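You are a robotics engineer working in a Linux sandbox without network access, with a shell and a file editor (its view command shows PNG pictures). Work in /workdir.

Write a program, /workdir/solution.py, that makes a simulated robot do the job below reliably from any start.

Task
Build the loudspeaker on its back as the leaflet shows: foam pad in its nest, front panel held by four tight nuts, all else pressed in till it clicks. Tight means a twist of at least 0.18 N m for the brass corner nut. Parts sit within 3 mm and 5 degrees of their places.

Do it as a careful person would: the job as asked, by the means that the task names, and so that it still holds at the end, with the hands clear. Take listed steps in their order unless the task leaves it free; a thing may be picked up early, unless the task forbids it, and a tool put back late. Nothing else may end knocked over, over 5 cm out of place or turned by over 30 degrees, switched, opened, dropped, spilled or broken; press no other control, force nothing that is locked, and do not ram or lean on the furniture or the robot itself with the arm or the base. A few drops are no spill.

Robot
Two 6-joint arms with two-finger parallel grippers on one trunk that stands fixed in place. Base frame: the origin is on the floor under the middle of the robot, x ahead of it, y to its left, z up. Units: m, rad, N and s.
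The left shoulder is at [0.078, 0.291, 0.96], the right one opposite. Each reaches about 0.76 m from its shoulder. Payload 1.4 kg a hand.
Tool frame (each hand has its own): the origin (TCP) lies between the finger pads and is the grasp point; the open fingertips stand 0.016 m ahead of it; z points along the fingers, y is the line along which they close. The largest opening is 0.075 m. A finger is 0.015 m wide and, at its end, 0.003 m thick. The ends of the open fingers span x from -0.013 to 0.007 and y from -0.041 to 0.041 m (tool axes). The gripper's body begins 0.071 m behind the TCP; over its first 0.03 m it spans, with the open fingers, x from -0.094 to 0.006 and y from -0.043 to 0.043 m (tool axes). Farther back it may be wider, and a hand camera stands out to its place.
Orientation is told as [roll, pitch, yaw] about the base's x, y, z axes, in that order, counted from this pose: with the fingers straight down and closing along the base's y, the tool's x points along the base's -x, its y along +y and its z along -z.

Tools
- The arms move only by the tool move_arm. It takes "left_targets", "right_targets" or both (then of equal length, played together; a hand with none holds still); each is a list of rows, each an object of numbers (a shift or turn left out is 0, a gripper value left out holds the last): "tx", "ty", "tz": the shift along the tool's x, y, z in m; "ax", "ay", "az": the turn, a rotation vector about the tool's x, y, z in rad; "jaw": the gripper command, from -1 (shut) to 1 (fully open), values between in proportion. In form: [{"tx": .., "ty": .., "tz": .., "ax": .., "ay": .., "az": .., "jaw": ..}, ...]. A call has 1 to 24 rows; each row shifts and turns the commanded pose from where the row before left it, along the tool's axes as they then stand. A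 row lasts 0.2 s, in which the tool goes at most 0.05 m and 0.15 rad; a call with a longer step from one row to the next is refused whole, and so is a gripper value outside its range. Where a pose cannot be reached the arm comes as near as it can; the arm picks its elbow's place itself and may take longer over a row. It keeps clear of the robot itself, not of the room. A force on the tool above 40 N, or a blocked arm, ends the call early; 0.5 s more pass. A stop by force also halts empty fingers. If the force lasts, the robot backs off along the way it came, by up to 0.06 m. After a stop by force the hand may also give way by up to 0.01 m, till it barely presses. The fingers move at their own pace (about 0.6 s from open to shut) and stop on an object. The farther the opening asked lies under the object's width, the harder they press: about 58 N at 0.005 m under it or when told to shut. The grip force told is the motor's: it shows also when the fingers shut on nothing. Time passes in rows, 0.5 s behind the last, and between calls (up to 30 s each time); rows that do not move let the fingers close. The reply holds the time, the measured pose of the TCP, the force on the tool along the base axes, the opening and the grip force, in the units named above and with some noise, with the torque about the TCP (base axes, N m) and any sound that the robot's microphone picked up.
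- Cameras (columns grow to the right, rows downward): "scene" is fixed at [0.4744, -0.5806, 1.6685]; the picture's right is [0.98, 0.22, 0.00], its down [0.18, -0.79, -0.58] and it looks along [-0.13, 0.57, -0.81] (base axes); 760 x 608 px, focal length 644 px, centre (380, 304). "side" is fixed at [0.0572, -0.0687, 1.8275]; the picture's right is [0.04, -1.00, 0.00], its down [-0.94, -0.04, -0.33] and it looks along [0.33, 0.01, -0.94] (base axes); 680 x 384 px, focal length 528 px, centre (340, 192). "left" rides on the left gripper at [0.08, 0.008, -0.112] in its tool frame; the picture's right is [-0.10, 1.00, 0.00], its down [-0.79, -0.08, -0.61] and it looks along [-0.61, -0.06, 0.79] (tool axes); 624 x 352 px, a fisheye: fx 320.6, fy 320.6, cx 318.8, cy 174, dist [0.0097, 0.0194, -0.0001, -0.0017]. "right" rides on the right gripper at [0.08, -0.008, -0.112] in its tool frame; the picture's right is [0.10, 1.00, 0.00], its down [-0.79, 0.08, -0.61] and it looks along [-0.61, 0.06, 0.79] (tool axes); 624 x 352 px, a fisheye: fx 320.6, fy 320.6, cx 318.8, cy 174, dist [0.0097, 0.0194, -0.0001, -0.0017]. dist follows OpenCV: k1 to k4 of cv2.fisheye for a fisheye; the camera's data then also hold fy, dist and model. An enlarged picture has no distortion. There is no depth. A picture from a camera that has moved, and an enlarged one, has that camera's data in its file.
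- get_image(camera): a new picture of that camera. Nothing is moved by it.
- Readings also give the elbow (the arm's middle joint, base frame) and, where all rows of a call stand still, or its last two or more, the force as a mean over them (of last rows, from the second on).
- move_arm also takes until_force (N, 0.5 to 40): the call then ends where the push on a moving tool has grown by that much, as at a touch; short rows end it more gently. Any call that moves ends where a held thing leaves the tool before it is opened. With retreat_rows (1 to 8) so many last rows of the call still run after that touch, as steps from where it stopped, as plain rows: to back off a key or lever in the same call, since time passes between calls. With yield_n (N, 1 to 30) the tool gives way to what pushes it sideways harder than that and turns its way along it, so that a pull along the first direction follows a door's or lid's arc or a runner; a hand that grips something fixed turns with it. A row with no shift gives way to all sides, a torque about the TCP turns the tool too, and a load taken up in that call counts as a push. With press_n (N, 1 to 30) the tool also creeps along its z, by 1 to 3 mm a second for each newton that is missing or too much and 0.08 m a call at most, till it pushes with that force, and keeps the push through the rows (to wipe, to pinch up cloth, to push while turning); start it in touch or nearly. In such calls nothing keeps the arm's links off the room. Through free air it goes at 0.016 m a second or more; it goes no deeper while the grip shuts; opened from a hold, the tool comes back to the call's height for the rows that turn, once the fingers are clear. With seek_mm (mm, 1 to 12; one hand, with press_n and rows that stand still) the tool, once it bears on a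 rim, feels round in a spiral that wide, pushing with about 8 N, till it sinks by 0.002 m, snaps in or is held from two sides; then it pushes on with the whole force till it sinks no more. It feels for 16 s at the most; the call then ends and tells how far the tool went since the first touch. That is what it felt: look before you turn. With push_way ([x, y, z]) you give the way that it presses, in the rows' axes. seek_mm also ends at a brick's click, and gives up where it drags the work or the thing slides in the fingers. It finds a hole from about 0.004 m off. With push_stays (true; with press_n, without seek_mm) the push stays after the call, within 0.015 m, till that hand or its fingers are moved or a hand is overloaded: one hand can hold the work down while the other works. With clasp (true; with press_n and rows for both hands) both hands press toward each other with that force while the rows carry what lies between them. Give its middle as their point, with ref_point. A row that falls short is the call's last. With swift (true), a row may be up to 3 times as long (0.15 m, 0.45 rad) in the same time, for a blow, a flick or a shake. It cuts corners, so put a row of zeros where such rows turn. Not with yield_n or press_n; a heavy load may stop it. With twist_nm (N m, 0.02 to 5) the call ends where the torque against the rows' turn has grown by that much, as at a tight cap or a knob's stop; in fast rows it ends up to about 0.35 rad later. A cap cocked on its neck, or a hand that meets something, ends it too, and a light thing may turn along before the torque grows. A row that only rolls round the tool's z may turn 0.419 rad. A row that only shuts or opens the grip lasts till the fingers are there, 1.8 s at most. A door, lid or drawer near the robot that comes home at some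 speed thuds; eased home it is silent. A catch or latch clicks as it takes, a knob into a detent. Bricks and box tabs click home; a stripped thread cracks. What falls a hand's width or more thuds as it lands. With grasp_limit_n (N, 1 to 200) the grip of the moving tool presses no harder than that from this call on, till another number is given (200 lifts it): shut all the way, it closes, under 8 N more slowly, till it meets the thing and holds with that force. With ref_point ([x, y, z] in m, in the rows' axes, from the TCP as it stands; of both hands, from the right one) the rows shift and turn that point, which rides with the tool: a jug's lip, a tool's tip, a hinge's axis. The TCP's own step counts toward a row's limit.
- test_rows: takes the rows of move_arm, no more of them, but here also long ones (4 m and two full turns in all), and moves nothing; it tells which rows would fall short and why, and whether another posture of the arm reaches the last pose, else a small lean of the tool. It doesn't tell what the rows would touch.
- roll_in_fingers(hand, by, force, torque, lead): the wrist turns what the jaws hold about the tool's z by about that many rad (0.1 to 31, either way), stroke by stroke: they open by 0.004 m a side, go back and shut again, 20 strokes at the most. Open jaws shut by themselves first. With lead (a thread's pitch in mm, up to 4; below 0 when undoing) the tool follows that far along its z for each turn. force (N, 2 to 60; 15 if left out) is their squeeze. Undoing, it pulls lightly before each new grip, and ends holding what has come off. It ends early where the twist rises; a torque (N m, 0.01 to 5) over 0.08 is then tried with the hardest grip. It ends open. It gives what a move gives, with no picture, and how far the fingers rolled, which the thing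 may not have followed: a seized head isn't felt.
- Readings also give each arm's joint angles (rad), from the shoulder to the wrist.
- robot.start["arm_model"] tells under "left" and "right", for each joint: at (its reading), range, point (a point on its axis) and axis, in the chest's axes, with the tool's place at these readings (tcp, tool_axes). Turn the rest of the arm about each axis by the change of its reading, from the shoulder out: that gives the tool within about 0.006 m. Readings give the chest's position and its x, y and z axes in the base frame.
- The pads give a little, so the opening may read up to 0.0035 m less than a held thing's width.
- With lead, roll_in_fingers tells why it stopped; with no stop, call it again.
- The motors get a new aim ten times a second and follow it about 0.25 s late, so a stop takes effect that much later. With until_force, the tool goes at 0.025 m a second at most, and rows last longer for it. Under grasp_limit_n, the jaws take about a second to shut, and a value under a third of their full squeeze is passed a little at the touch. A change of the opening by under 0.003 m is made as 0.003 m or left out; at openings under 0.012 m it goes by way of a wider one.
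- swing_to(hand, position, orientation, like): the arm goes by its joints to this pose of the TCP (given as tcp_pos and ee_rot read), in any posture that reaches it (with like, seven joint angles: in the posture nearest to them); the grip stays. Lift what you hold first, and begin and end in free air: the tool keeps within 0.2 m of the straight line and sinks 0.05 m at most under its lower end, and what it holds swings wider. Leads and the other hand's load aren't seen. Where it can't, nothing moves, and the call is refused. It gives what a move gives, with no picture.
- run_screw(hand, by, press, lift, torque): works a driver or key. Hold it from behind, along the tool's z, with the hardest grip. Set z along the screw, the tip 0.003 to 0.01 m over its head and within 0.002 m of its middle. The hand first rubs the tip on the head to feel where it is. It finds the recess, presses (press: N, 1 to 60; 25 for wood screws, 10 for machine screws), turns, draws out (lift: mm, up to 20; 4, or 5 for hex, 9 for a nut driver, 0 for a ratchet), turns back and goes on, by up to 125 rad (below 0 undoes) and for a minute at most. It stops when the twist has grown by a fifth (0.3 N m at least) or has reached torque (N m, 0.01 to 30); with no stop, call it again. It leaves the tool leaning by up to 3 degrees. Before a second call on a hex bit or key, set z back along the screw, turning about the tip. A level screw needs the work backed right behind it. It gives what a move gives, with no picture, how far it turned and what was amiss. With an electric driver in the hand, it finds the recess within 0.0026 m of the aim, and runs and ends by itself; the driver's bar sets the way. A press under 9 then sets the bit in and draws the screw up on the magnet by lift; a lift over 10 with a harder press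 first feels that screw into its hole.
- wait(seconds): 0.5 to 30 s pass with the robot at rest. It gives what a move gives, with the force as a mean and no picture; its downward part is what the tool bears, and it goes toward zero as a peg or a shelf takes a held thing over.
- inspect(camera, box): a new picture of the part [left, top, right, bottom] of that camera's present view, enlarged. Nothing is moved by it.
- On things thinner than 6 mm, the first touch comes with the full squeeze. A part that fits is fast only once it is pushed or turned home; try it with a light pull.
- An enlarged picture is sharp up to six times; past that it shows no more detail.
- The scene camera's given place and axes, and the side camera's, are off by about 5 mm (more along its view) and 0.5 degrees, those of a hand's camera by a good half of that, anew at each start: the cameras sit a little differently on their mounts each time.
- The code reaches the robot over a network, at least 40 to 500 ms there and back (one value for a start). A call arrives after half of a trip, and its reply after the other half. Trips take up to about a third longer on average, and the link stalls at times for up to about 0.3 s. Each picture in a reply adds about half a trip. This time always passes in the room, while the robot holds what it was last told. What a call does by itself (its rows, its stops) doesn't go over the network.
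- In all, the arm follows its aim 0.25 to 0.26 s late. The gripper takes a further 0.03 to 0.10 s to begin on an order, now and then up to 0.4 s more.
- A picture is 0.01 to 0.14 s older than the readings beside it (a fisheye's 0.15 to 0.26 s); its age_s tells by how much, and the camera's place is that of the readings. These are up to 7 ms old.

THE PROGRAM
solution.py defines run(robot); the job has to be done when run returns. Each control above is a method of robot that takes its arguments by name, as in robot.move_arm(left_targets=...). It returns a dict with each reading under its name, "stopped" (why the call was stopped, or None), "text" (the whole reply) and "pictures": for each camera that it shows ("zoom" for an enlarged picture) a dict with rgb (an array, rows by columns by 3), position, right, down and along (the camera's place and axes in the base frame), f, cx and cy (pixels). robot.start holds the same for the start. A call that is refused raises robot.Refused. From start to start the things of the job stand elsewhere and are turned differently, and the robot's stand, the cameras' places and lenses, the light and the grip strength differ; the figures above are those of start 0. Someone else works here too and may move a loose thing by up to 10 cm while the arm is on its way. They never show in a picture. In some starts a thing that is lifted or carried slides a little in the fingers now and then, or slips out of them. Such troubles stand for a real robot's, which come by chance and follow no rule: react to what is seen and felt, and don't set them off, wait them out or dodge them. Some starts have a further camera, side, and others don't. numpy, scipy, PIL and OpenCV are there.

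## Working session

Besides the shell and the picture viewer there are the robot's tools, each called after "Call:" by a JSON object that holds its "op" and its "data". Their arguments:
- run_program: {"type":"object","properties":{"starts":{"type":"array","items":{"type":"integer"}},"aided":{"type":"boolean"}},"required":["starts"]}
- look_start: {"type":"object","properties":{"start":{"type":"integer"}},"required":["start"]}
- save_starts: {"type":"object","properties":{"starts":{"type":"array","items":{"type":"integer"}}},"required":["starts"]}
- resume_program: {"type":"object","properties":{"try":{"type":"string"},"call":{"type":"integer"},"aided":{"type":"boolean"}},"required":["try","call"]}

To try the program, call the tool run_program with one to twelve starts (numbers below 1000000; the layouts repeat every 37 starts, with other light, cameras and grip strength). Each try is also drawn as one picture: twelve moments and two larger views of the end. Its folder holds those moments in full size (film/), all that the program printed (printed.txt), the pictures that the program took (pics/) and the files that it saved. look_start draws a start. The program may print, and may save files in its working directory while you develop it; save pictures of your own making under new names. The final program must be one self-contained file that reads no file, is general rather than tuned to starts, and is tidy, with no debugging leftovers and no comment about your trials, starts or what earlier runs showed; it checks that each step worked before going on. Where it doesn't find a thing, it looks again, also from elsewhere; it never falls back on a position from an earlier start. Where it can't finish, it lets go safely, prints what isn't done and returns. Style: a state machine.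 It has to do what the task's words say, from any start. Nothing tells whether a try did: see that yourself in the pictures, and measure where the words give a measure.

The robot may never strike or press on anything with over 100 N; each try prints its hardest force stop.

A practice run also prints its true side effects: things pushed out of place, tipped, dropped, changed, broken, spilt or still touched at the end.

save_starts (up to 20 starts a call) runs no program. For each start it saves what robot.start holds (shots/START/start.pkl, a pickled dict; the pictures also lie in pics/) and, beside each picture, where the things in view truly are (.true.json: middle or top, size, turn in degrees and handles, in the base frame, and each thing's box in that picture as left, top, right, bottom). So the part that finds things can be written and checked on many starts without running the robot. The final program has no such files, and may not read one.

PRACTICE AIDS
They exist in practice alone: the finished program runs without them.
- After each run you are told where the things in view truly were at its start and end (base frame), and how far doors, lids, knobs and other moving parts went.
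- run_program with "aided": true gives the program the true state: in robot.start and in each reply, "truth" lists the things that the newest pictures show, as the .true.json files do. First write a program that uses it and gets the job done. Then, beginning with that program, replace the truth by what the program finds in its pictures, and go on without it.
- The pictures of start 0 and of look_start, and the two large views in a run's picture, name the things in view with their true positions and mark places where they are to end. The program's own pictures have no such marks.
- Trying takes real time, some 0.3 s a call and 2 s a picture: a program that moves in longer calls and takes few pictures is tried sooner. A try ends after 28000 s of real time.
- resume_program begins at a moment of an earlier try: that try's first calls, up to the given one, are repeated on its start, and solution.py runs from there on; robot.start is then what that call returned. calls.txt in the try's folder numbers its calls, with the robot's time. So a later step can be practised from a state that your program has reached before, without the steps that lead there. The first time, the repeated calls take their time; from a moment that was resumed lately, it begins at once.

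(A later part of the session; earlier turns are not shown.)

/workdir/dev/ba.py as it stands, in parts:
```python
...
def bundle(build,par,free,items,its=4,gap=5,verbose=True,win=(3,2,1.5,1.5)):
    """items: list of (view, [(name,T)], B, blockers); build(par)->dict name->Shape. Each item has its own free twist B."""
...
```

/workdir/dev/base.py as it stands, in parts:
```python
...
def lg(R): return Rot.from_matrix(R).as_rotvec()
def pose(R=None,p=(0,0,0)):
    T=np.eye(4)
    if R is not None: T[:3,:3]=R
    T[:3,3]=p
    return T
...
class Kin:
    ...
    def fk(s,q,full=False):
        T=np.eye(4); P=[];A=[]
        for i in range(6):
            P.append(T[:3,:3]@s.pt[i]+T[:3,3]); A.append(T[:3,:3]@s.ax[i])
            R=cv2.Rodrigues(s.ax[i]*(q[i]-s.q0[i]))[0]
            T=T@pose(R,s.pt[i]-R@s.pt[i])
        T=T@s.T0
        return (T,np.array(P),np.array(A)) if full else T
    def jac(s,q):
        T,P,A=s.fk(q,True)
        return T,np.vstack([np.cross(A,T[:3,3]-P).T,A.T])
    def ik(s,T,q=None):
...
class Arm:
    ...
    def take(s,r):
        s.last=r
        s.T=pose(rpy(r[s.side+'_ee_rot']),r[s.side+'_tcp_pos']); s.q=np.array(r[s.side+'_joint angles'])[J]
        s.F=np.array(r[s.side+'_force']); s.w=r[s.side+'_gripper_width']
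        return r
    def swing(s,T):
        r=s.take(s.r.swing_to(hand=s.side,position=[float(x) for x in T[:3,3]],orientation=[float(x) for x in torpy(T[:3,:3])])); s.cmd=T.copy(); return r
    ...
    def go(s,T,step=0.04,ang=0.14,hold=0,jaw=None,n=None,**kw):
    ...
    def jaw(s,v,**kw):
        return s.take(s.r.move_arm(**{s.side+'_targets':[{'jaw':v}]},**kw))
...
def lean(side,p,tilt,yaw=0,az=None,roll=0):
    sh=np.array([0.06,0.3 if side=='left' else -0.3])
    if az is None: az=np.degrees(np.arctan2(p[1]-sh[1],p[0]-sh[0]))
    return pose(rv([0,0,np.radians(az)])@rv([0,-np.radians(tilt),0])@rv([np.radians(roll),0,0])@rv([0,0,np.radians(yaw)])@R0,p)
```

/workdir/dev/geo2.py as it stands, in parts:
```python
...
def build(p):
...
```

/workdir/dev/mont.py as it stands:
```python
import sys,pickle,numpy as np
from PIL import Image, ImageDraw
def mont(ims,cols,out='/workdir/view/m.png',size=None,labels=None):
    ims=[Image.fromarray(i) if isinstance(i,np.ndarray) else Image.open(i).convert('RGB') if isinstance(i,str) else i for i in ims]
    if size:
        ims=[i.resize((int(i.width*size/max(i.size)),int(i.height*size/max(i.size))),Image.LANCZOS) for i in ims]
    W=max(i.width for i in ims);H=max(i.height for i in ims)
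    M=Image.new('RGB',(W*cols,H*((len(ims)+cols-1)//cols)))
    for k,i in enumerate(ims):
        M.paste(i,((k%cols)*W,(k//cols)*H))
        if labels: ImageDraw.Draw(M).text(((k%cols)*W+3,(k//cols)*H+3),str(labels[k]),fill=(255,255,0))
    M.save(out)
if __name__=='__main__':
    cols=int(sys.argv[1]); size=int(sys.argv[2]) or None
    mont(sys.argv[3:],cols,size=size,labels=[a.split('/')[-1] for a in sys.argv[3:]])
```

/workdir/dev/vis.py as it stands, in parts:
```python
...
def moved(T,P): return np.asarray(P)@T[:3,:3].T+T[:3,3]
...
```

```bash
cd /workdir/dev; cat > cal1.py <<'EOF'
from vis import *
np.set_printoptions(linewidth=200,suppress=True,precision=2)
P=pickle.load(open('poses.pkl','rb'))
def feats(k,q,cmdq,mode):
    T,Pj,A=k.fk(q,True); p=T[:3,3]
    Jm=np.vstack([np.cross(A,p-Pj).T,A.T])
    cols=[];names=[]
    def add(c,n): cols.append(c);names.append(n)
    for i in range(6): add(Jm[:,i],f'off{i}')
    for i in range(3): add(np.r_[T[:3,i],0,0,0],f'tool{i}')
    for i in range(2): add(np.r_[0,0,0,T[:3,i]],f'trot{i}')
    if 'b' in mode:
        for i in range(3): add(np.r_[np.eye(3)[i],0,0,0],f'base{i}')
        for i in range(2): w=np.eye(3)[i]; add(np.r_[np.cross(w,p-Pj[1]),w],f'brot{i}')
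    com=[(1,(Pj[1]+Pj[2])/2,1.3),(2,(Pj[2]+Pj[3])/2,0.9),(3,Pj[4],0.45),(4,Pj[5],0.4),(5,moved(T,[-0.044,0,-0.09]),0.7)]
    tau=np.array([sum(m*9.81*np.cross(c-Pj[i],[0,0,-1])@A[i] for j,c,m in com if j>=i) for i in range(6)])
    if 'g' in mode:
        for i in range(1,6): add(Jm[:,i]*tau[i],f'grav{i}')
    if 's' in mode:
        for i in range(3,6): add(Jm[:,i]*np.tanh(tau[i]/0.03),f'sgn{i}')
    if 'q' in mode:
        for i in range(6): add(Jm[:,i]*(q[i]-[0,.6,1.3,1,1.57,0][i]),f'gain{i}')
    if 'd' in mode:
        for i in range(6): add(Jm[:,i]*np.sign(cmdq[i]-q[i]),f'dir{i}')
    return np.array(cols).T,names,tau
for run in ('008_start3','008_start5'):
    st=pickle.load(open(f'../shots/{run[-1]}/start.pkl','rb'))
    for side in ('left','right'):
        k=Kin(st,side); D=[d for d in P if d['run']==run and d['side']==side]
        Y=np.array([np.r_[moved(d['fix'],d['T'][:3,3])-d['T'][:3,3],lg(d['fix'][:3,:3])] for d in D])
        print(run,side,'mean',Y.mean(0)*1000,'sd',Y.std(0)*1000)
        qs=[k.ik(d['T'],d['q'])[0] for d in D]; cq=[k.ik(d['cmd'],d['q'])[0] for d in D]
        for mode in ('','b','g','bg','bgs','bgq','bgd','bgsd'):
            F=[feats(k,q,c,mode) for q,c in zip(qs,cq)]
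            w=np.array([1,1,1,.2,.2,.2]); A=np.vstack([f[0]*w[:,None] for f in F]); y=(Y*w).ravel(); ww=np.ones(len(y))
            for it in range(5):
                x=np.linalg.solve(A.T@(A*ww[:,None])+np.eye(A.shape[1])*2e-4,A.T@(y*ww)); r=y-A@x; ww=1/(1+(r/0.001)**2)
            r=r.reshape(-1,6)/w
            print('  ',mode.ljust(5),'res',1.48*np.median(np.abs(r),0)*1000, ' '.join(f'{n}={v*1000:.1f}' for n,v in zip(F[0][1],x)) if mode in('bgsd',) else '')
EOF
python3 cal1.py
```

```text
008_start3 left mean [  5.44   3.19  -6.43  46.55  -3.63 -38.45] sd [ 2.11  2.73  2.05 10.79  4.39  6.06]
         res [1.14 1.31 1.52 3.09 4.18 4.89] 
   b     res [0.45 0.5  0.77 1.63 2.9  3.22] 
   g     res [0.72 0.76 1.27 4.46 2.31 4.2 ] 
   bg    res [0.36 0.36 0.55 1.76 2.86 3.1 ] 
   bgs   res [0.41 0.37 0.56 1.48 2.91 2.76] 
   bgq   res [0.36 0.26 0.56 1.19 2.64 1.7 ] 
   bgd   res [0.39 0.29 0.31 1.2  3.08 2.09] 
   bgsd  res [0.42 0.26 0.31 1.28 2.36 2.05] off0=3.5 off1=2.8 off2=10.2 off3=7.5 off4=17.0 off5=-41.9 tool0=-1.3 tool1=1.0 tool2=3.7 trot0=3.9 trot1=-1.0 base0=7.3 base1=-3.3 base2=0.2 brot0=5.5 brot1=-14.7 grav1=0.7 grav2=-0.1 grav3=5.3 grav4=-7.9 grav5=-0.0 sgn3=10.6 sgn4=1.5 sgn5=-0.4 dir0=-1.4 dir1=-1.5 dir2=-0.2 dir3=-0.6 dir4=-1.5 dir5=-1.4
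008_start3 right mean [  1.24   2.71  -5.29   2.86 -19.74   8.59] sd [0.86 1.5  1.41 2.5  4.73 2.87]
         res [0.69 0.61 1.36 2.06 3.02 3.42] 
   b     res [0.7  0.53 0.36 1.68 2.89 3.92] 
   g     res [0.58 0.7  0.87 3.32 3.19 3.56] 
   bg    res [0.6  0.33 0.29 0.89 1.49 3.98] 
   bgs   res [0.63 0.32 0.3  1.17 1.83 3.89] 
   bgq   res [0.49 0.41 0.29 1.15 1.72 3.19] 
   bgd   res [0.32 0.28 0.3  1.01 1.8  0.95] 
   bgsd  res [0.32 0.25 0.29 0.98 1.64 0.89] off0=-0.0 off1=-0.4 off2=-6.5 off3=-25.8 off4=-3.0 off5=-9.4 tool0=-1.2 tool1=-1.4 tool2=6.1 trot0=2.4 trot1=1.0 base0=-3.4 base1=-0.1 base2=0.5 brot0=1.1 brot1=-15.7 grav1=1.1 grav2=2.1 grav3=6.8 grav4=17.7 grav5=-0.1 sgn3=5.0 sgn4=-0.1 sgn5=-4.2 dir0=-2.6 dir1=-1.3 dir2=-0.4 dir3=-0.8 dir4=-1.6 dir5=-1.3
008_start5 left mean [ -0.07   2.9    2.65  57.45 -25.84 -65.94] sd [ 4.06  1.81  3.3  12.64 14.31 10.17]
         res [1.89 1.23 1.13 5.24 4.23 3.41] 
   b     res [0.47 0.47 0.44 3.23 2.02 3.08] 
   g     res [1.28 0.59 0.78 3.21 4.84 2.92] 
   bg    res [0.41 0.41 0.53 2.96 1.48 3.73] 
   bgs   res [0.41 0.41 0.52 2.92 1.41 3.78] 
   bgq   res [0.24 0.34 0.43 2.04 1.64 2.15] 
   bgd   res [0.36 0.39 0.3  1.94 1.44 1.73] 
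   bgsd  res [0.38 0.38 0.3  1.94 1.48 1.73] off0=6.8 off1=8.3 off2=9.2 off3=-2.7 off4=26.2 off5=-73.5 tool0=2.2 tool1=2.3 tool2=-6.5 trot0=-3.3 trot1=-3.5 base0=3.0 base1=-5.6 base2=0.4 brot0=3.7 brot1=-23.5 grav1=0.8 grav2=0.7 grav3=5.5 grav4=11.5 grav5=-0.0 sgn3=-0.3 sgn4=-0.4 sgn5=-0.7 dir0=-1.9 dir1=-1.1 dir2=-0.2 dir3=-0.4 dir4=-1.2 dir5=-1.2
008_start5 right mean [-0.1  -8.23 -6.7  -8.63 52.45 14.18] sd [1.44 1.76 2.34 9.94 4.81 5.96]
         res [1.14 0.78 0.9  4.66 2.77 4.32] 
   b     res [0.97 0.74 0.69 1.57 2.03 4.6 ] 
   g     res [1.11 1.09 1.03 3.3  1.75 4.12] 
   bg    res [0.83 0.76 0.68 1.81 1.82 4.54] 
   bgs   res [0.81 0.86 0.67 1.4  1.69 4.29] 
   bgq   res [0.87 0.78 0.43 1.46 1.76 4.72] 
   bgd   res [0.27 0.26 0.22 0.56 0.9  0.73] 
   bgsd  res [0.28 0.21 0.23 0.65 0.87 0.58] off0=-11.0 off1=-1.0 off2=-18.4 off3=16.7 off4=-47.6 off5=-13.3 tool0=0.7 tool1=0.9 tool2=1.5 trot0=-2.8 trot1=0.9 base0=8.7 base1=-3.5 base2=-1.2 brot0=-6.3 brot1=-11.2 grav1=0.9 grav2=4.2 grav3=1.6 grav4=2.7 grav5=-0.0 sgn3=16.7 sgn4=1.2 sgn5=-1.0 dir0=-2.8 dir1=-1.2 dir2=0.7 dir3=0.3 dir4=-1.8 dir5=-1.1
```

```bash
cd /workdir
cat > solution.py <<'EOF'
import sys; sys.path.insert(0,'/workdir/dev')
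from base import *
np.set_printoptions(linewidth=200,suppress=True,precision=1)
def run(robot):
    R=Arm(robot,'right'); data=[]
    def rec(tag,r):
        qc=R.k.ik(R.cmd,R.q)[0]; qm=R.k.ik(R.T,R.q)[0]
        data.append((tag,R.cmd.copy(),R.T.copy(),qc,qm,R.F.copy(),np.array(r['right_ft_torque'])))
        print(tag,r['time'],'dp',(R.cmd[:3,3]-R.T[:3,3])*1000,'p',(R.T[:3,3]-p0)*1000,'dq',np.round((qc-qm)*1000),'F',R.F,np.round(r['right_ft_torque'],2).tolist(),r['stopped'] or '')
    def sync():
        q=R.k.ik(R.cmd,R.q)[0]; e=[]
        for sg in (1,-1):
            R.go(R.k.fk(q-sg*0.06*np.array([1,-.7,-.7,1,1,1])),n=2);R.go(R.k.fk(q),n=4,hold=3); e.append(R.T.copy())
        print('  true cmd - assumed',((e[0][:3,3]+e[1][:3,3])/2-R.cmd[:3,3])*1000,(lg(e[0][:3,:3]@R.cmd[:3,:3].T)+lg(e[1][:3,:3]@R.cmd[:3,:3].T))*500)
    p0=np.array([0.45,-0.31,0.787])
    for tilt in (25,):
        R.swing(lean('right',p0+[0,0,.06],tilt)); R.jaw(-1); sync()
        for dz in (0.015,0,-.01,-.02,-.03,-.04,-.05,-.06):
            r=R.go(lean('right',p0+[0,0,dz],tilt),step=0.01,hold=2); rec('plain',r)
            if r['stopped']: break
        R.go(lean('right',p0+[0,0,.06],tilt)); sync()
        R.swing(lean('right',p0+[0,0,.06],tilt))
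        R.go(lean('right',p0+[0,0,.01],tilt),step=0.01)
        r=R.go(lean('right',p0+[0,0,-.03],tilt),step=0.004,until_force=5); rec('until',r); print([l for l in r['text'].split('\n') if not l.startswith(('left','right_','chest'))])
        R.cmd=R.T.copy(); R.go(pose(None,(0,0,.06))@R.cmd); sync()
        R.swing(lean('right',p0+[0,0,.06],tilt))
        R.go(lean('right',p0+[0,0,.005],tilt),step=0.01)
        way=[float(x) for x in R.cmd[:3,:3].T@[0,0,-1]]
        r=R.take(robot.move_arm(right_targets=[{'tx':0.}]*15,press_n=20,push_way=way)); rec('press',r); print([l for l in r['text'].split('\n') if not l.startswith(('left','right_','chest'))])
        r=R.take(robot.wait(seconds=1)); rec('after',r)
        R.cmd=R.T.copy(); R.go(pose(None,(0,0,.06))@R.cmd); sync()
    R.swing(lean('right',(0.42,-0.15,0.92),10))
    p0=np.array([0.42,-0.026,0.85])
    for dy in (-0.06,-.02,-.01,0,.01,.02,.03):
        r=R.go(lean('right',p0+[0,dy,0],30,az=70),step=0.02,hold=2); rec('cab',r)
        if r['stopped']: break
    R.go(lean('right',p0+[0,-.06,0.05],30,az=70))
    pickle.dump(data,open('data.pkl','wb'))
EOF
```

```text
(no output)
```

Call:
{"op": "run_program", "data": {"starts": [0]}}

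```text
start 0: the program ran to its end; ended at 65 s after 45 calls; force stops 0; side effects: none; picture: runs/009_start0/film.png
truly, at the start (base frame, m): yellow foam pad middle [0.551, 0.369, 0.784], turned -90.0 degrees; cream front panel middle [0.476, 0.222, 0.789], turned -90.0 degrees; green crossover board middle [0.337, 0.389, 0.785], turned -90.0 degrees; blue capacitor middle [0.326, 0.311, 0.779], turned 12.0 degrees; brass corner nut middle [0.371, -0.086, 0.776], turned -90.0 degrees; brass corner nut middle [0.344, -0.112, 0.776], turned -170.0 degrees; brass corner nut middle [0.371, -0.202, 0.776], turned -90.0 degrees; brass corner nut middle [0.371, -0.26, 0.776], turned -90.0 degrees; woofer middle [0.556, -0.116, 0.803], turned -90.0 degrees; silver trim ring middle [0.556, -0.256, 0.775], turned -90.0 degrees; tweeter middle [0.375, -0.319, 0.786], turned -124.0 degrees; grey port tube middle [0.424, -0.206, 0.785], turned -145.0 degrees; grey port tube middle [0.431, -0.047, 0.785], turned 86.0 degrees; speaker cabinet middle [0.476, 0.044, 0.823], turned -90.0 degrees; speaker work board middle [0.476, 0.044, 0.773], turned -90.0 degrees
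truly, at the end (base frame, m): yellow foam pad middle [0.551, 0.369, 0.784], turned -90.0 degrees; cream front panel middle [0.476, 0.222, 0.789], turned -90.0 degrees; green crossover board middle [0.337, 0.389, 0.785], turned -90.0 degrees; blue capacitor middle [0.328, 0.31, 0.779], turned -31.0 degrees; brass corner nut middle [0.371, -0.086, 0.776], turned -90.0 degrees; brass corner nut middle [0.344, -0.112, 0.776], turned -170.0 degrees; brass corner nut middle [0.371, -0.202, 0.776], turned -90.0 degrees; brass corner nut middle [0.371, -0.26, 0.776], turned -90.0 degrees; woofer middle [0.556, -0.116, 0.803], turned -90.0 degrees; silver trim ring middle [0.52, -0.196, 0.775], turned -92.0 degrees; tweeter middle [0.375, -0.319, 0.786], turned -124.0 degrees; grey port tube middle [0.422, -0.202, 0.784], turned 136.0 degrees; grey port tube middle [0.426, -0.047, 0.784], turned 166.0 degrees; speaker cabinet middle [0.477, 0.051, 0.823], turned -91.0 degrees; speaker work board middle [0.476, 0.044, 0.773], turned -90.0 degrees; loudspeaker leaflet middle [0.73, -0.038, 0.893], turned -90.0 degrees
.   0.4 19.1] [0.02, 0.12, -0.02] 
plain 17.2 dp [ -8.4   0.5 -39.3] p [ 8.4 -0.5 -0.7] dq [  -4.  102.   34. -108.  -14.   -9.] F [-9.4  0.3 27. ] [0.01, 0.19, -0.06] 
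plain 18.6 dp [-12.9   0.3 -46.9] p [12.9 -0.3 -3.1] dq [  -5.  122.   35. -112.  -13.   -8.] F [-11.8   0.4  30.4] [0.03, 0.23, -0.03] 
plain 19.8 dp [-25.6   0.9 -54.6] p [25.6 -0.9 -5.4] dq [ -3. 134.  37. -75. -11.  -7.] F [-9.4  0.7 24.4] [0.03, 0.05, -0.05] 
  true cmd - assumed [-0.6  0.6 -0.2] [0.5 5.4 3.3]
STOP stopped in row 8 (right hand): the force on the tool changed by as much as was asked; the commanded pose now lies on the row's line, as far along as the tool got
until 31.4 dp [ -5.3  -0.8 -32.4] p [5.3 0.8 2.4] dq [ -8.  84.  30. -96. -17. -12.] F [-0.9 -0.4  5.2] [0.02, 0.0, -0.04] stopped in row 8 (right hand): the force on the tool changed by as much as was asked; the commanded pose now lies on the row's line, as far along as the tool got
['time: 31.4', "right joints allow a turn about the tool's z of: [2.094, -2.094]", "stopped in row 8 (right hand): the force on the tool changed by as much as was asked; the commanded pose now lies on the row's line, as far along as the tool got"]
  true cmd - assumed [-1.1  0.3 -1.1] [ 2.8  5.5 -0.3]
press 44.4 dp [-8.3  0.4  5. ] p [ 8.3 -0.4  0. ] dq [ -3. -24.   3.  47. -11. -13.] F [-7.2  0.  20.7] [0.02, 0.17, -0.03] 
['time: 44.4', "right joints allow a turn about the tool's z of: [2.094, -2.094]"]
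after 46.0 dp [-8.4  0.4  5. ] p [ 8.4 -0.4  0. ] dq [ -3. -24.   3.  47. -11. -13.] F [-6.8  0.  20.5] [-0.02, 0.16, -0.04] 
  true cmd - assumed [-11.4   1.1 -38.2] [ 5.3 40.4 13.4]
cab 56.4 dp [-2.3  5.1  1.4] p [  2.3 -65.1  -1.4] dq [  8.  -7.   9. -11. -17. -14.] F [1.8 0.3 0.1] [-0.03, 0.0, -0.07] 
cab 57.8 dp [ 7.7  3.1 -1.8] p [ -7.7 -23.1   1.8] dq [  1.  25. -29.  -5.  13.  12.] F [-1.8 -1.2  0.5] [-0.03, -0.01, 0.03] 
cab 59.0 dp [ 5.3  4.8 -2.1] p [ -5.3 -14.8   2.1] dq [  7.  25. -29.  -1.  14.  14.] F [-3.3 -0.9 -0.2] [0.01, 0.04, 0.04] 
cab 60.1 dp [ 3.   9.6 -3.1] p [-3.  -9.6  3.1] dq [ 15.  27. -25. -12.   4.  16.] F [-4.  -4.   0.7] [0.06, -0.06, 0.04] 
cab 61.3 dp [ 3.5 18.9 -3.8] p [-3.5 -8.9  3.8] dq [ 23.  34. -27. -40. -17.  17.] F [-3.4 -6.9  3.1] [0.11, -0.05, 0.02] 
cab 62.5 dp [ 4.1 25.1 -5.1] p [-4.1 -5.1  5.1] dq [ 25.  41. -28. -61. -36.  15.] F [-3.2 -8.5  4.4] [0.16, -0.01, 0.01] 
cab 63.6 dp [ 3.8 29.3 -6.1] p [-3.8  0.7  6.1] dq [ 30.  42. -22. -82. -43.  18.] F [-4.2 -7.9  5.5] [0.11, -0.03, 0.06]
```

```bash
cd /workdir; d=$(ls -d runs/* | tail -1); head -c 4000 $d/printed.txt | head -14
```

```text
  true cmd - assumed [-0.7 -0.4 -2.7] [1.  7.3 1.5]
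plain 10.3 dp [-4.   0.2 -9.1] p [ 4.  -0.2 24.1] dq [ -4.  19.  12. -15. -12. -10.] F [0.1 0.5 0.9] [0.01, 0.01, -0.02] 
plain 11.7 dp [-4.8  0.2 -7.9] p [ 4.8 -0.2  7.9] dq [ -4.  15.  13. -12. -12. -10.] F [0.3 0.  0.8] [-0.01, 0.05, -0.05] 
plain 13.1 dp [ -5.3   0.2 -11.8] p [ 5.3 -0.2  1.8] dq [ -4.  24.  18. -27. -12. -10.] F [-0.8  0.6  4.1] [-0.03, 0.11, -0.03] 
plain 14.4 dp [ -6.    0.3 -20.9] p [ 6.  -0.3  0.9] dq [ -3.  50.  24. -55. -12. -10.] F [-2.9 -0.2 10.1] [-0.02, 0.09, -0.04] 
plain 15.8 dp [ -7.7   0.3 -30. ] p [ 7.7 -0.3  0. ] dq [ -3.  75.  28. -77. -11.  -8.] F [-6.   0.4 19.1] [0.02, 0.12, -0.02] 
plain 17.2 dp [ -8.4   0.5 -39.3] p [ 8.4 -0.5 -0.7] dq [  -4.  102.   34. -108.  -14.   -9.] F [-9.4  0.3 27. ] [0.01, 0.19, -0.06] 
plain 18.6 dp [-12.9   0.3 -46.9] p [12.9 -0.3 -3.1] dq [  -5.  122.   35. -112.  -13.   -8.] F [-11.8   0.4  30.4] [0.03, 0.23, -0.03] 
plain 19.8 dp [-25.6   0.9 -54.6] p [25.6 -0.9 -5.4] dq [ -3. 134.  37. -75. -11.  -7.] F [-9.4  0.7 24.4] [0.03, 0.05, -0.05] 
  true cmd - assumed [-0.6  0.6 -0.2] [0.5 5.4 3.3]
STOP stopped in row 8 (right hand): the force on the tool changed by as much as was asked; the commanded pose now lies on the row's line, as far along as the tool got
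until 31.4 dp [ -5.3  -0.8 -32.4] p [5.3 0.8 2.4] dq [ -8.  84.  30. -96. -17. -12.] F [-0.9 -0.4  5.2] [0.02, 0.0, -0.04] stopped in row 8 (right hand): the force on the tool changed by as much as was asked; the commanded pose now lies on the row's line, as far along as the tool got
['time: 31.4', "right joints allow a turn about the tool's z of: [2.094, -2.094]", "stopped in row 8 (right hand): the force on the tool changed by as much as was asked; the commanded pose now lies on the row's line, as far along as the tool got"]
  true cmd - assumed [-1.1  0.3 -1.1] [ 2.8  5.5 -0.3]
```

```bash
cd /workdir/dev; cat > stiff.py <<'EOF'
from base import *
np.set_printoptions(linewidth=200,suppress=True,precision=2)
st=pickle.load(open('../shots/0/start.pkl','rb')); k=Kin(st,'right')
D=pickle.load(open('../runs/009_start0/data.pkl','rb'))
for tag,cmd,T,qc,qm,F,M in D:
    if tag in('plain','cab'):
        _,Jm=k.jac(qm); tau=-Jm.T@np.r_[F,M]
        print(tag,'tau',tau,'dq',np.round((qc-qm)*1000))
EOF
python3 stiff.py; ls ../runs/009_start0/film; python3 - <<'EOF'
import glob
from PIL import Image
from mont import mont
f=sorted(glob.glob('/workdir/runs/009_start0/film/*.png'))
mont([Image.open(x).crop((300,300,620,600)) for x in f[:4]+f[-2:]],6,'/workdir/view/a.png',size=250,labels=[x[-10:] for x in f[:4]+f[-2:]])
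EOF
```

```text
plain tau [-0.18  0.34  0.26  0.07  0.08 -0.04] dq [ -4.  19.  12. -15. -12. -10.]
plain tau [ 0.05  0.3   0.28  0.07 -0.03 -0.04] dq [ -4.  15.  13. -12. -12. -10.]
plain tau [-0.2   1.29  0.6  -0.03  0.05 -0.04] dq [ -4.  24.  18. -27. -12. -10.]
plain tau [ 0.15  3.21  1.29 -0.1  -0.1  -0.01] dq [ -3.  50.  24. -55. -12. -10.]
plain tau [-0.08  6.06  2.28 -0.23  0.02 -0.03] dq [ -3.  75.  28. -77. -11.  -8.]
plain tau [ 0.04  8.4   2.83 -0.56 -0.06 -0.04] dq [  -4.  102.   34. -108.  -14.   -9.]
plain tau [-0.01  9.34  2.73 -0.79 -0.03 -0.02] dq [  -5.  122.   35. -112.  -13.   -8.]
plain tau [-0.14  7.93  2.55 -0.16  0.04 -0.07] dq [ -3. 134.  37. -75. -11.  -7.]
cab tau [ 0.34  0.22  0.63  0.4  -0.15  0.01] dq [  8.  -7.   9. -11. -17. -14.]
cab tau [-0.06 -0.03 -0.6  -0.48  0.01 -0.02] dq [  1.  25. -29.  -5.  13.  12.]
cab tau [-0.58 -0.46 -1.2  -0.8   0.24 -0.11] dq [  7.  25. -29.  -1.  14.  14.]
cab tau [ 0.33 -0.21 -1.58 -1.16 -0.08 -0.05] dq [ 15.  27. -25. -12.   4.  16.]
cab tau [ 1.54  0.71 -1.22 -1.27 -0.45 -0.01] dq [ 23.  34. -27. -40. -17.  17.]
cab tau [ 2.16  1.19 -1.1  -1.41 -0.61 -0.01] dq [ 25.  41. -28. -61. -36.  15.]
cab tau [ 1.6   1.62 -0.94 -1.5  -0.44  0.01] dq [ 30.  42. -22. -82. -43.  18.]
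00_0s.png
01_5s.png
02_10s.png
03_16s.png
04_21s.png
05_27s.png
06_38s.png
07_44s.png
08_50s.png
09_56s.png
10_62s.png
11_65s.png
```

View /workdir/view/a.png

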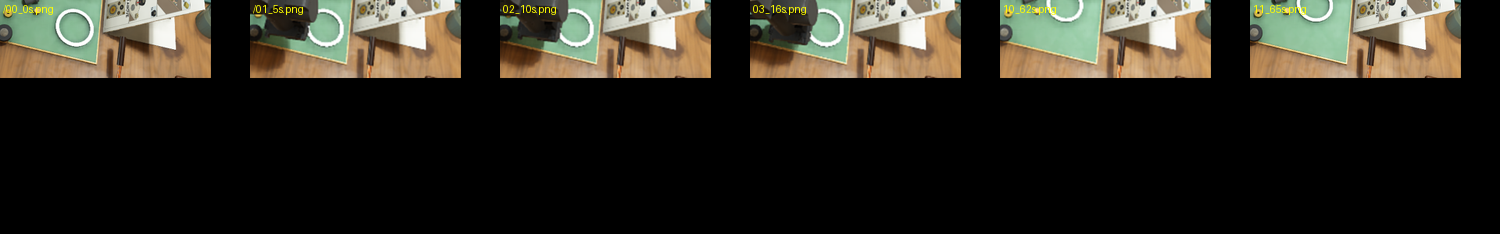

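```bash
cd /workdir
mkdir -p src; cat > src/10_math.py <<'EOF'
"""Builds the loudspeaker of the leaflet with two arms and their hand cameras."""
import cv2
import numpy as np
from scipy.ndimage import gaussian_filter1d, maximum_filter, maximum_filter1d
from scipy.spatial.transform import Rotation

MM = 1e-3
DEG = np.pi / 180
X, Y, Z = np.eye(3)
FINGERS_DOWN = np.diag([-1.0, 1.0, -1.0])
RNG = np.random.default_rng(0)


class Trouble(Exception):
    """A step did not work as it should; the state machine decides what follows."""


# ---------------------------------------------------------------- poses

def turn(vector):
    """Rotation matrices of one or many rotation vectors."""
    vector = np.asarray(vector, float)
    if vector.ndim == 1:
        return cv2.Rodrigues(vector)[0]
    return Rotation.from_rotvec(vector).as_matrix()


def rotvec(R):
    return Rotation.from_matrix(R).as_rotvec()


def pose(R=None, p=(0, 0, 0)):
    R = np.eye(3) if R is None else np.asarray(R)
    p = np.asarray(p, float)
    T = np.zeros(np.broadcast_shapes(R.shape[:-2], p.shape[:-1]) + (4, 4))
    T[..., :3, :3], T[..., :3, 3], T[..., 3, 3] = R, p, 1
    return T


def shift(*p):
    return pose(None, p[0] if len(p) == 1 else p)


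def spin(angle):
    return pose(turn(np.multiply.outer(angle, Z)))


def inv(T):
    R = np.swapaxes(T[..., :3, :3], -1, -2)
    return pose(R, -(R @ T[..., :3, 3:])[..., 0])


def moved(T, points):
    return np.asarray(points) @ T[:3, :3].T + T[:3, 3]


def unit(v):
    v = np.asarray(v, float)
    return v / np.maximum(np.linalg.norm(v, axis=-1, keepdims=True), 1e-12)


def wrap(angle):
    return (angle + np.pi) % (2 * np.pi) - np.pi


def yaw_of(T):
    return np.arctan2(T[1, 0], T[0, 0])


def tilt_of(T):
    return np.arccos(np.clip(T[2, 2], -1, 1))


def swing(a, b):
    """The shortest rotation that takes direction a to direction b."""
    axis = np.cross(a, b)
    return turn(unit(axis) * np.arctan2(np.linalg.norm(axis), np.dot(a, b)))


def blend(A, B, parts):
    """Poses from A to B: straight in place, evenly turned."""
    parts = np.asarray(parts, float)[:, None]
    w = rotvec(A[:3, :3].T @ B[:3, :3])
    return pose(A[:3, :3] @ turn(parts * w), A[:3, 3] + parts * (B[:3, 3] - A[:3, 3]))


def gap(A, B):
    """Shift and rotation vector, in the outer frame, that take pose A to pose B."""
    return np.r_[B[:3, 3] - A[:3, 3], rotvec(B[:3, :3] @ A[:3, :3].T)]


def leaning(heading, lean, bank=0.0):
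    """Tool axes with the fingers leaning by `lean` from straight down towards `heading`."""
    heading, lean, bank = np.broadcast_arrays(heading, lean, bank)
    return (turn(np.multiply.outer(heading, Z)) @ turn(np.multiply.outer(-lean, Y))
            @ turn(np.multiply.outer(bank, X)) @ FINGERS_DOWN)
EOF
cat > src/40_arm.py <<'EOF'


# ---------------------------------------------------------------- one arm

JOINTS = [0, 1, 3, 4, 5, 6]
SQUARE = np.array([0, 0, np.pi / 2, 0, np.pi / 2, 0])
STIFFNESS = np.array([80.0, 80, 80, 10, 10, 10])
LINK_MASS = np.array([1.3, 0.9, 0.45, 0.4, 0.7])
MAX_OPENING = 0.075
# Calibration: joint zeros, sag, backlash, shift and tilt of the base, shift and tilt of the hand.
CAL_SPREAD = np.r_[[.02, .02, .02, .04, .05, .06], [1e-6, 1e-3, 3e-3, 6e-3, 8e-3, 1e-6], [1e-6] * 3, .012, 1e-6, 1e-6,
                   [7e-4] * 6, [.012] * 3, [.015] * 2, [.004] * 3, [.004] * 2]
CAL_USUAL = np.r_[[0] * 6, [0, 1e-3, 2e-3, 5e-3, 5e-3, 0], [0] * 3, .008, 0, 0,
                  [-2.2e-3, -1.3e-3, -2e-4, -4e-4, -1.5e-3, -1.2e-3], [0] * 10]


class Chain:
    """The kinematics of an arm as its readings tell them."""

    def __init__(self, start, side):
        model = start["arm_model"][side]
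        chest = np.array(start["chest position"])
        self.range = np.array(model["range"])[JOINTS]
        self.zero = np.array(model["at"])[JOINTS]
        self.points = np.array(model["point"])[JOINTS] + chest
        self.axes = unit(np.array(model["axis"])[JOINTS])
        u, _, vt = np.linalg.svd(np.array(model["tool_axes"]).T)
        self.tool = pose(u @ vt, np.array(model["tcp"]) + chest)
        self.tool, self.points, self.axes = self.links(SQUARE)
        self.zero = SQUARE
        self.sense = np.sign((self.axes * [Z, Y, Y, Y, Z, X]).sum(1))
        self.base, self.shoulder, elbow, pitch = self.points[:4]
        wrist = np.r_[self.points[4, :2], self.points[5, 2]]
        self.wrist_in_tool = moved(inv(self.tool), wrist)
        self.lengths = [np.linalg.norm(d) for d in (elbow - self.shoulder, pitch - elbow, wrist - pitch)]
        self.crook = np.arctan2(*(pitch - elbow)[[0, 2]])

    def links(self, q):
        """The tool's pose, and a point on each joint's axis with that axis."""
        R, p, points, axes = np.eye(3), np.zeros(3), np.empty((6, 3)), np.empty((6, 3))
        for i in range(6):
            points[i], axes[i] = R @ self.points[i] + p, R @ self.axes[i]
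            R = R @ turn(self.axes[i] * (q[i] - self.zero[i]))
            p = points[i] - R @ self.points[i]
        return pose(R, p) @ self.tool, points, axes

    def jacobian(self, q):
        T, points, axes = self.links(q)
        return T, np.vstack([np.cross(axes, T[:3, 3] - points).T, axes.T])

    def solve(self, T):
        """Joint angles for many poses at once, and how far they stay inside the arm's limits (rad)."""
        upper, fore, neck = self.lengths
        w = T[..., :3, :3] @ self.wrist_in_tool + T[..., :3, 3] - self.base
        a1 = np.arctan2(w[..., 1], w[..., 0])
        M = turn(np.multiply.outer(-a1, Z)) @ T[..., :3, :3] @ self.tool[:3, :3].T
        pitch = np.arctan2(-M[..., 2, 0], M[..., 0, 0])
        r = np.hypot(w[..., 0], w[..., 1]) - (self.shoulder - self.base)[0] - neck * np.cos(pitch)
        h = w[..., 2] - (self.shoulder - self.base)[2] + neck * np.sin(pitch)
        c = (r * r + h * h - upper ** 2 - fore ** 2) / (2 * upper * fore)
        bend = np.arccos(np.clip(c, -1, 1))
        a2 = np.arctan2(r, h) - np.arctan2(fore * np.sin(bend), upper + fore * np.cos(bend))
        a3 = bend - self.crook
        q = SQUARE + self.sense * np.stack([a1, a2, a3, wrap(pitch - a2 - a3), np.arcsin(np.clip(M[..., 1, 0], -1, 1)),
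                                            np.arctan2(-M[..., 1, 2], M[..., 1, 1])], -1)
        room = np.minimum(q - self.range[:, 0], self.range[:, 1] - q)
        room[..., 2] = np.minimum(room[..., 2], bend - 0.3 - 3 * np.maximum(c - 1, 0))
        room[..., 4] -= 0.25
        return q, room.min(-1)

    def exact(self, T):
        q = self.solve(T)[0]
        C, J = self.jacobian(q)
        return q + np.linalg.solve(J.T @ J + 1e-6 * np.eye(6), J.T @ gap(C, T))

    def weight(self, q):
        """The torque that the arm's own weight puts on each joint."""
        T, p, axes = self.links(q)
        middles = np.array([(p[1] + p[2]) / 2, (p[2] + p[3]) / 2, p[4], p[5], moved(T, [-0.044, 0, -0.09])])
        return np.array([np.cross(LINK_MASS[max(i - 1, 0):] @ (middles[max(i - 1, 0):] - p[i]), -9.81 * Z) @ axes[i]
                         for i in range(6)])


class Calibration:
    """Where the hand truly is at given joint readings, learnt from what its camera sees."""

    def __init__(self, chain):
        self.chain, self.values, self.seen = chain, CAL_USUAL.copy(), []
        self.cov = np.diag(CAL_SPREAD ** 2)

    def terms(self, q, slack):
        load = self.chain.weight(q)
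        return np.hstack([np.eye(6), np.diag(load), np.diag(np.tanh(load / 0.03)), np.diag(slack)])

    def ends(self):
        v = self.values
        R = turn(np.r_[v[27:29], 0])
        base = pose(R, v[24:27] + self.chain.shoulder - R @ self.chain.shoulder)
        return base, pose(turn(np.r_[v[32:34], 0]), v[29:32])

    def true(self, q, slack):
        base, hand = self.ends()
        return base @ self.chain.links(q + self.terms(q, slack) @ self.values[:24])[0] @ hand

    def rough_joints(self, T):
        """Joint readings for many true poses, sag and backlash left out, with the room to the limits."""
        base, hand = self.ends()
        q, room = self.chain.solve(inv(base) @ T @ inv(hand))
        q = q - self.values[:6]
        return q, np.minimum(room, np.minimum(q - self.chain.range[:, 0], self.chain.range[:, 1] - q).min(-1))

    def joints(self, T, slack):
        base, hand = self.ends()
        true = q = self.chain.exact(inv(base) @ T @ inv(hand))
        for _ in range(2):
            q = true - self.terms(q, slack) @ self.values[:24]
        return q

    def slopes(self, q, slack):
        T, J = self.chain.jacobian(q + self.values[:6])
        lever = T[:3, 3] - self.chain.shoulder
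        return np.c_[J @ self.terms(q, slack), np.eye(6)[:, :3], np.r_[np.cross(X, lever), X], np.r_[np.cross(Y, lever), Y],
                     np.r_[T[:3, :3], np.zeros((3, 3))], np.r_[np.zeros((3, 2)), T[:3, :2]]]

    def doubt(self, q, slack):
        """Covariance of the hand's true pose."""
        A = self.slopes(q, slack)
        return A @ self.cov @ A.T + np.diag([5e-4] * 3 + [2e-3] * 3) ** 2

    def learn(self, q, slack, T, cov):
        self.seen.append((q, slack, T, np.linalg.inv(cov + np.diag([3e-4] * 3 + [1.2e-3] * 3) ** 2)))
        for rounds in range(4):
            H = np.diag(CAL_SPREAD ** -2.0)
            g = H @ (CAL_USUAL - self.values)
            for q, slack, T, W in self.seen:
                A, e = self.slopes(q, slack), gap(self.true(q, slack), T)
                W = W / (1 + (e @ W @ e / 25 if rounds else 0))
                H, g = H + A.T @ W @ A, g + A.T @ W @ e
            self.cov = np.linalg.inv(H)
            self.values = self.values + self.cov @ g
EOF
cat > dev/lib.py <<'EOF'
import glob,pickle,time,json,sys
for _f in sorted(glob.glob('/workdir/src/[0-8]*.py')):
    exec(compile(open(_f).read(),_f,'exec'))
np.set_printoptions(linewidth=200,suppress=True,precision=2)
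from mont import mont
EOF
cat > dev/t1.py <<'EOF'
from lib import *
P=pickle.load(open('poses.pkl','rb'))
for run in ('008_start3','008_start5'):
    st=pickle.load(open(f'../shots/{run[-1]}/start.pkl','rb'))
    for side in ('left','right'):
        ch=Chain(st,side); D=[d for d in P if d['run']==run and d['side']==side]
        print('ik vs read',np.abs([ch.exact(d['T'])-d['q'] for d in D]).max(0)*1000,np.abs([ch.solve(d['T'])[0]-d['q'] for d in D]).max(0)*1000, 'fk',np.abs([gap(ch.links(d['q'])[0],d['T']) for d in D]).max(0)*1000)
        cal=Calibration(ch); errs=[]
        for d in D:
            q=ch.exact(d['T']); s=np.sign(ch.exact(d['cmd'])-q); T=d['fix']@d['T']
            e=gap(cal.true(q,s),T); errs.append((np.linalg.norm(e[:3])*1000,np.linalg.norm(e[3:])*1000))
            cal.learn(q,s,T,np.eye(6)*1e-8)
        print(np.array(errs).T.round(1)); print(np.abs(cal.joints(cal.true(q,s),s)-q).max())
EOF
cd dev; python3 t1.py
```

```text
ik vs read [2.01 3.17 5.28 4.29 2.07 1.92] [2.06 2.96 5.44 4.01 2.03 2.05] fk [0.65 0.65 0.46 2.44 2.5  2.21]
[[10.   2.8  0.5  1.2  0.7  0.7  2.1  0.6  1.   0.8  0.7  0.3  0.6  2.1  0.6  1.9  1.   0.4  0.4  0.6  1.1  0.8  0.7  0.2]
 [50.4 12.4  3.2  4.   5.1  5.7  9.3  1.9  2.4  3.2  2.6  0.9  3.3  6.   3.6  5.8  5.4  1.6  2.6  5.3  4.1  3.2  3.9  2.2]]
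4.057090688514009e-06
ik vs read [2.21 2.29 2.98 2.07 2.5  2.03] [2.21 2.74 2.8  2.05 2.5  2.01] fk [0.74 0.6  0.59 2.22 2.5  2.  ]
[[ 9.7  4.   0.7  1.6  0.6  0.7  0.4  0.3  0.5  0.5  0.2  0.9  0.8  0.6  0.3  0.6  0.6  0.5  0.4  0.5  0.5  0.9  1.   0.6]
 [55.   7.8  2.5  3.3  4.8  2.7  4.3  3.2  1.1  5.1  2.1  1.7  2.7  2.6  2.8  0.8  1.5  2.1  1.6  1.7  2.7  0.9  3.1  4. ]]
2.0017993154208824e-06
ik vs read [1.81 2.28 2.94 1.93 2.18 1.86] [2.   2.5  2.24 2.16 2.33 2.03] fk [0.86 0.65 0.45 2.18 2.33 1.59]
[[12.1  1.5  2.   1.3  0.7  0.8  1.5  0.2  0.6  1.   6.7 10.9  0.9  0.6  0.4  0.7  1.2  0.7  0.8  0.7  0.9  0.5  1.5  0.3]
 [98.3 14.1  3.4  2.9  1.   0.7  6.6  0.8  2.6  1.8 29.  38.9  3.5  2.3  2.9  2.9  3.6  4.5  3.1  2.7  6.6  2.3  4.   2.9]]
2.0913222412710653e-06
ik vs read [1.59 3.21 4.07 2.58 1.37 2.06] [1.57 3.22 4.13 2.5  1.43 2.05] fk [0.75 0.58 0.63 2.48 2.03 2.73]
[[ 5.8  3.2  2.8  0.8  1.6  0.3  1.1  0.4  0.7  0.2  1.1  0.6  0.3  0.4  0.6  0.6  0.6  1.   0.8  0.9  0.3  0.5  0.6  0.2]
 [37.3  2.1  6.4  4.6  2.9  1.3  3.2  1.9  2.   1.6  0.4  1.4  2.9  2.4  2.8  1.7  1.3  1.9  1.3  2.4  1.9  1.9  1.6  1.3]]
3.163034178355062e-06
```

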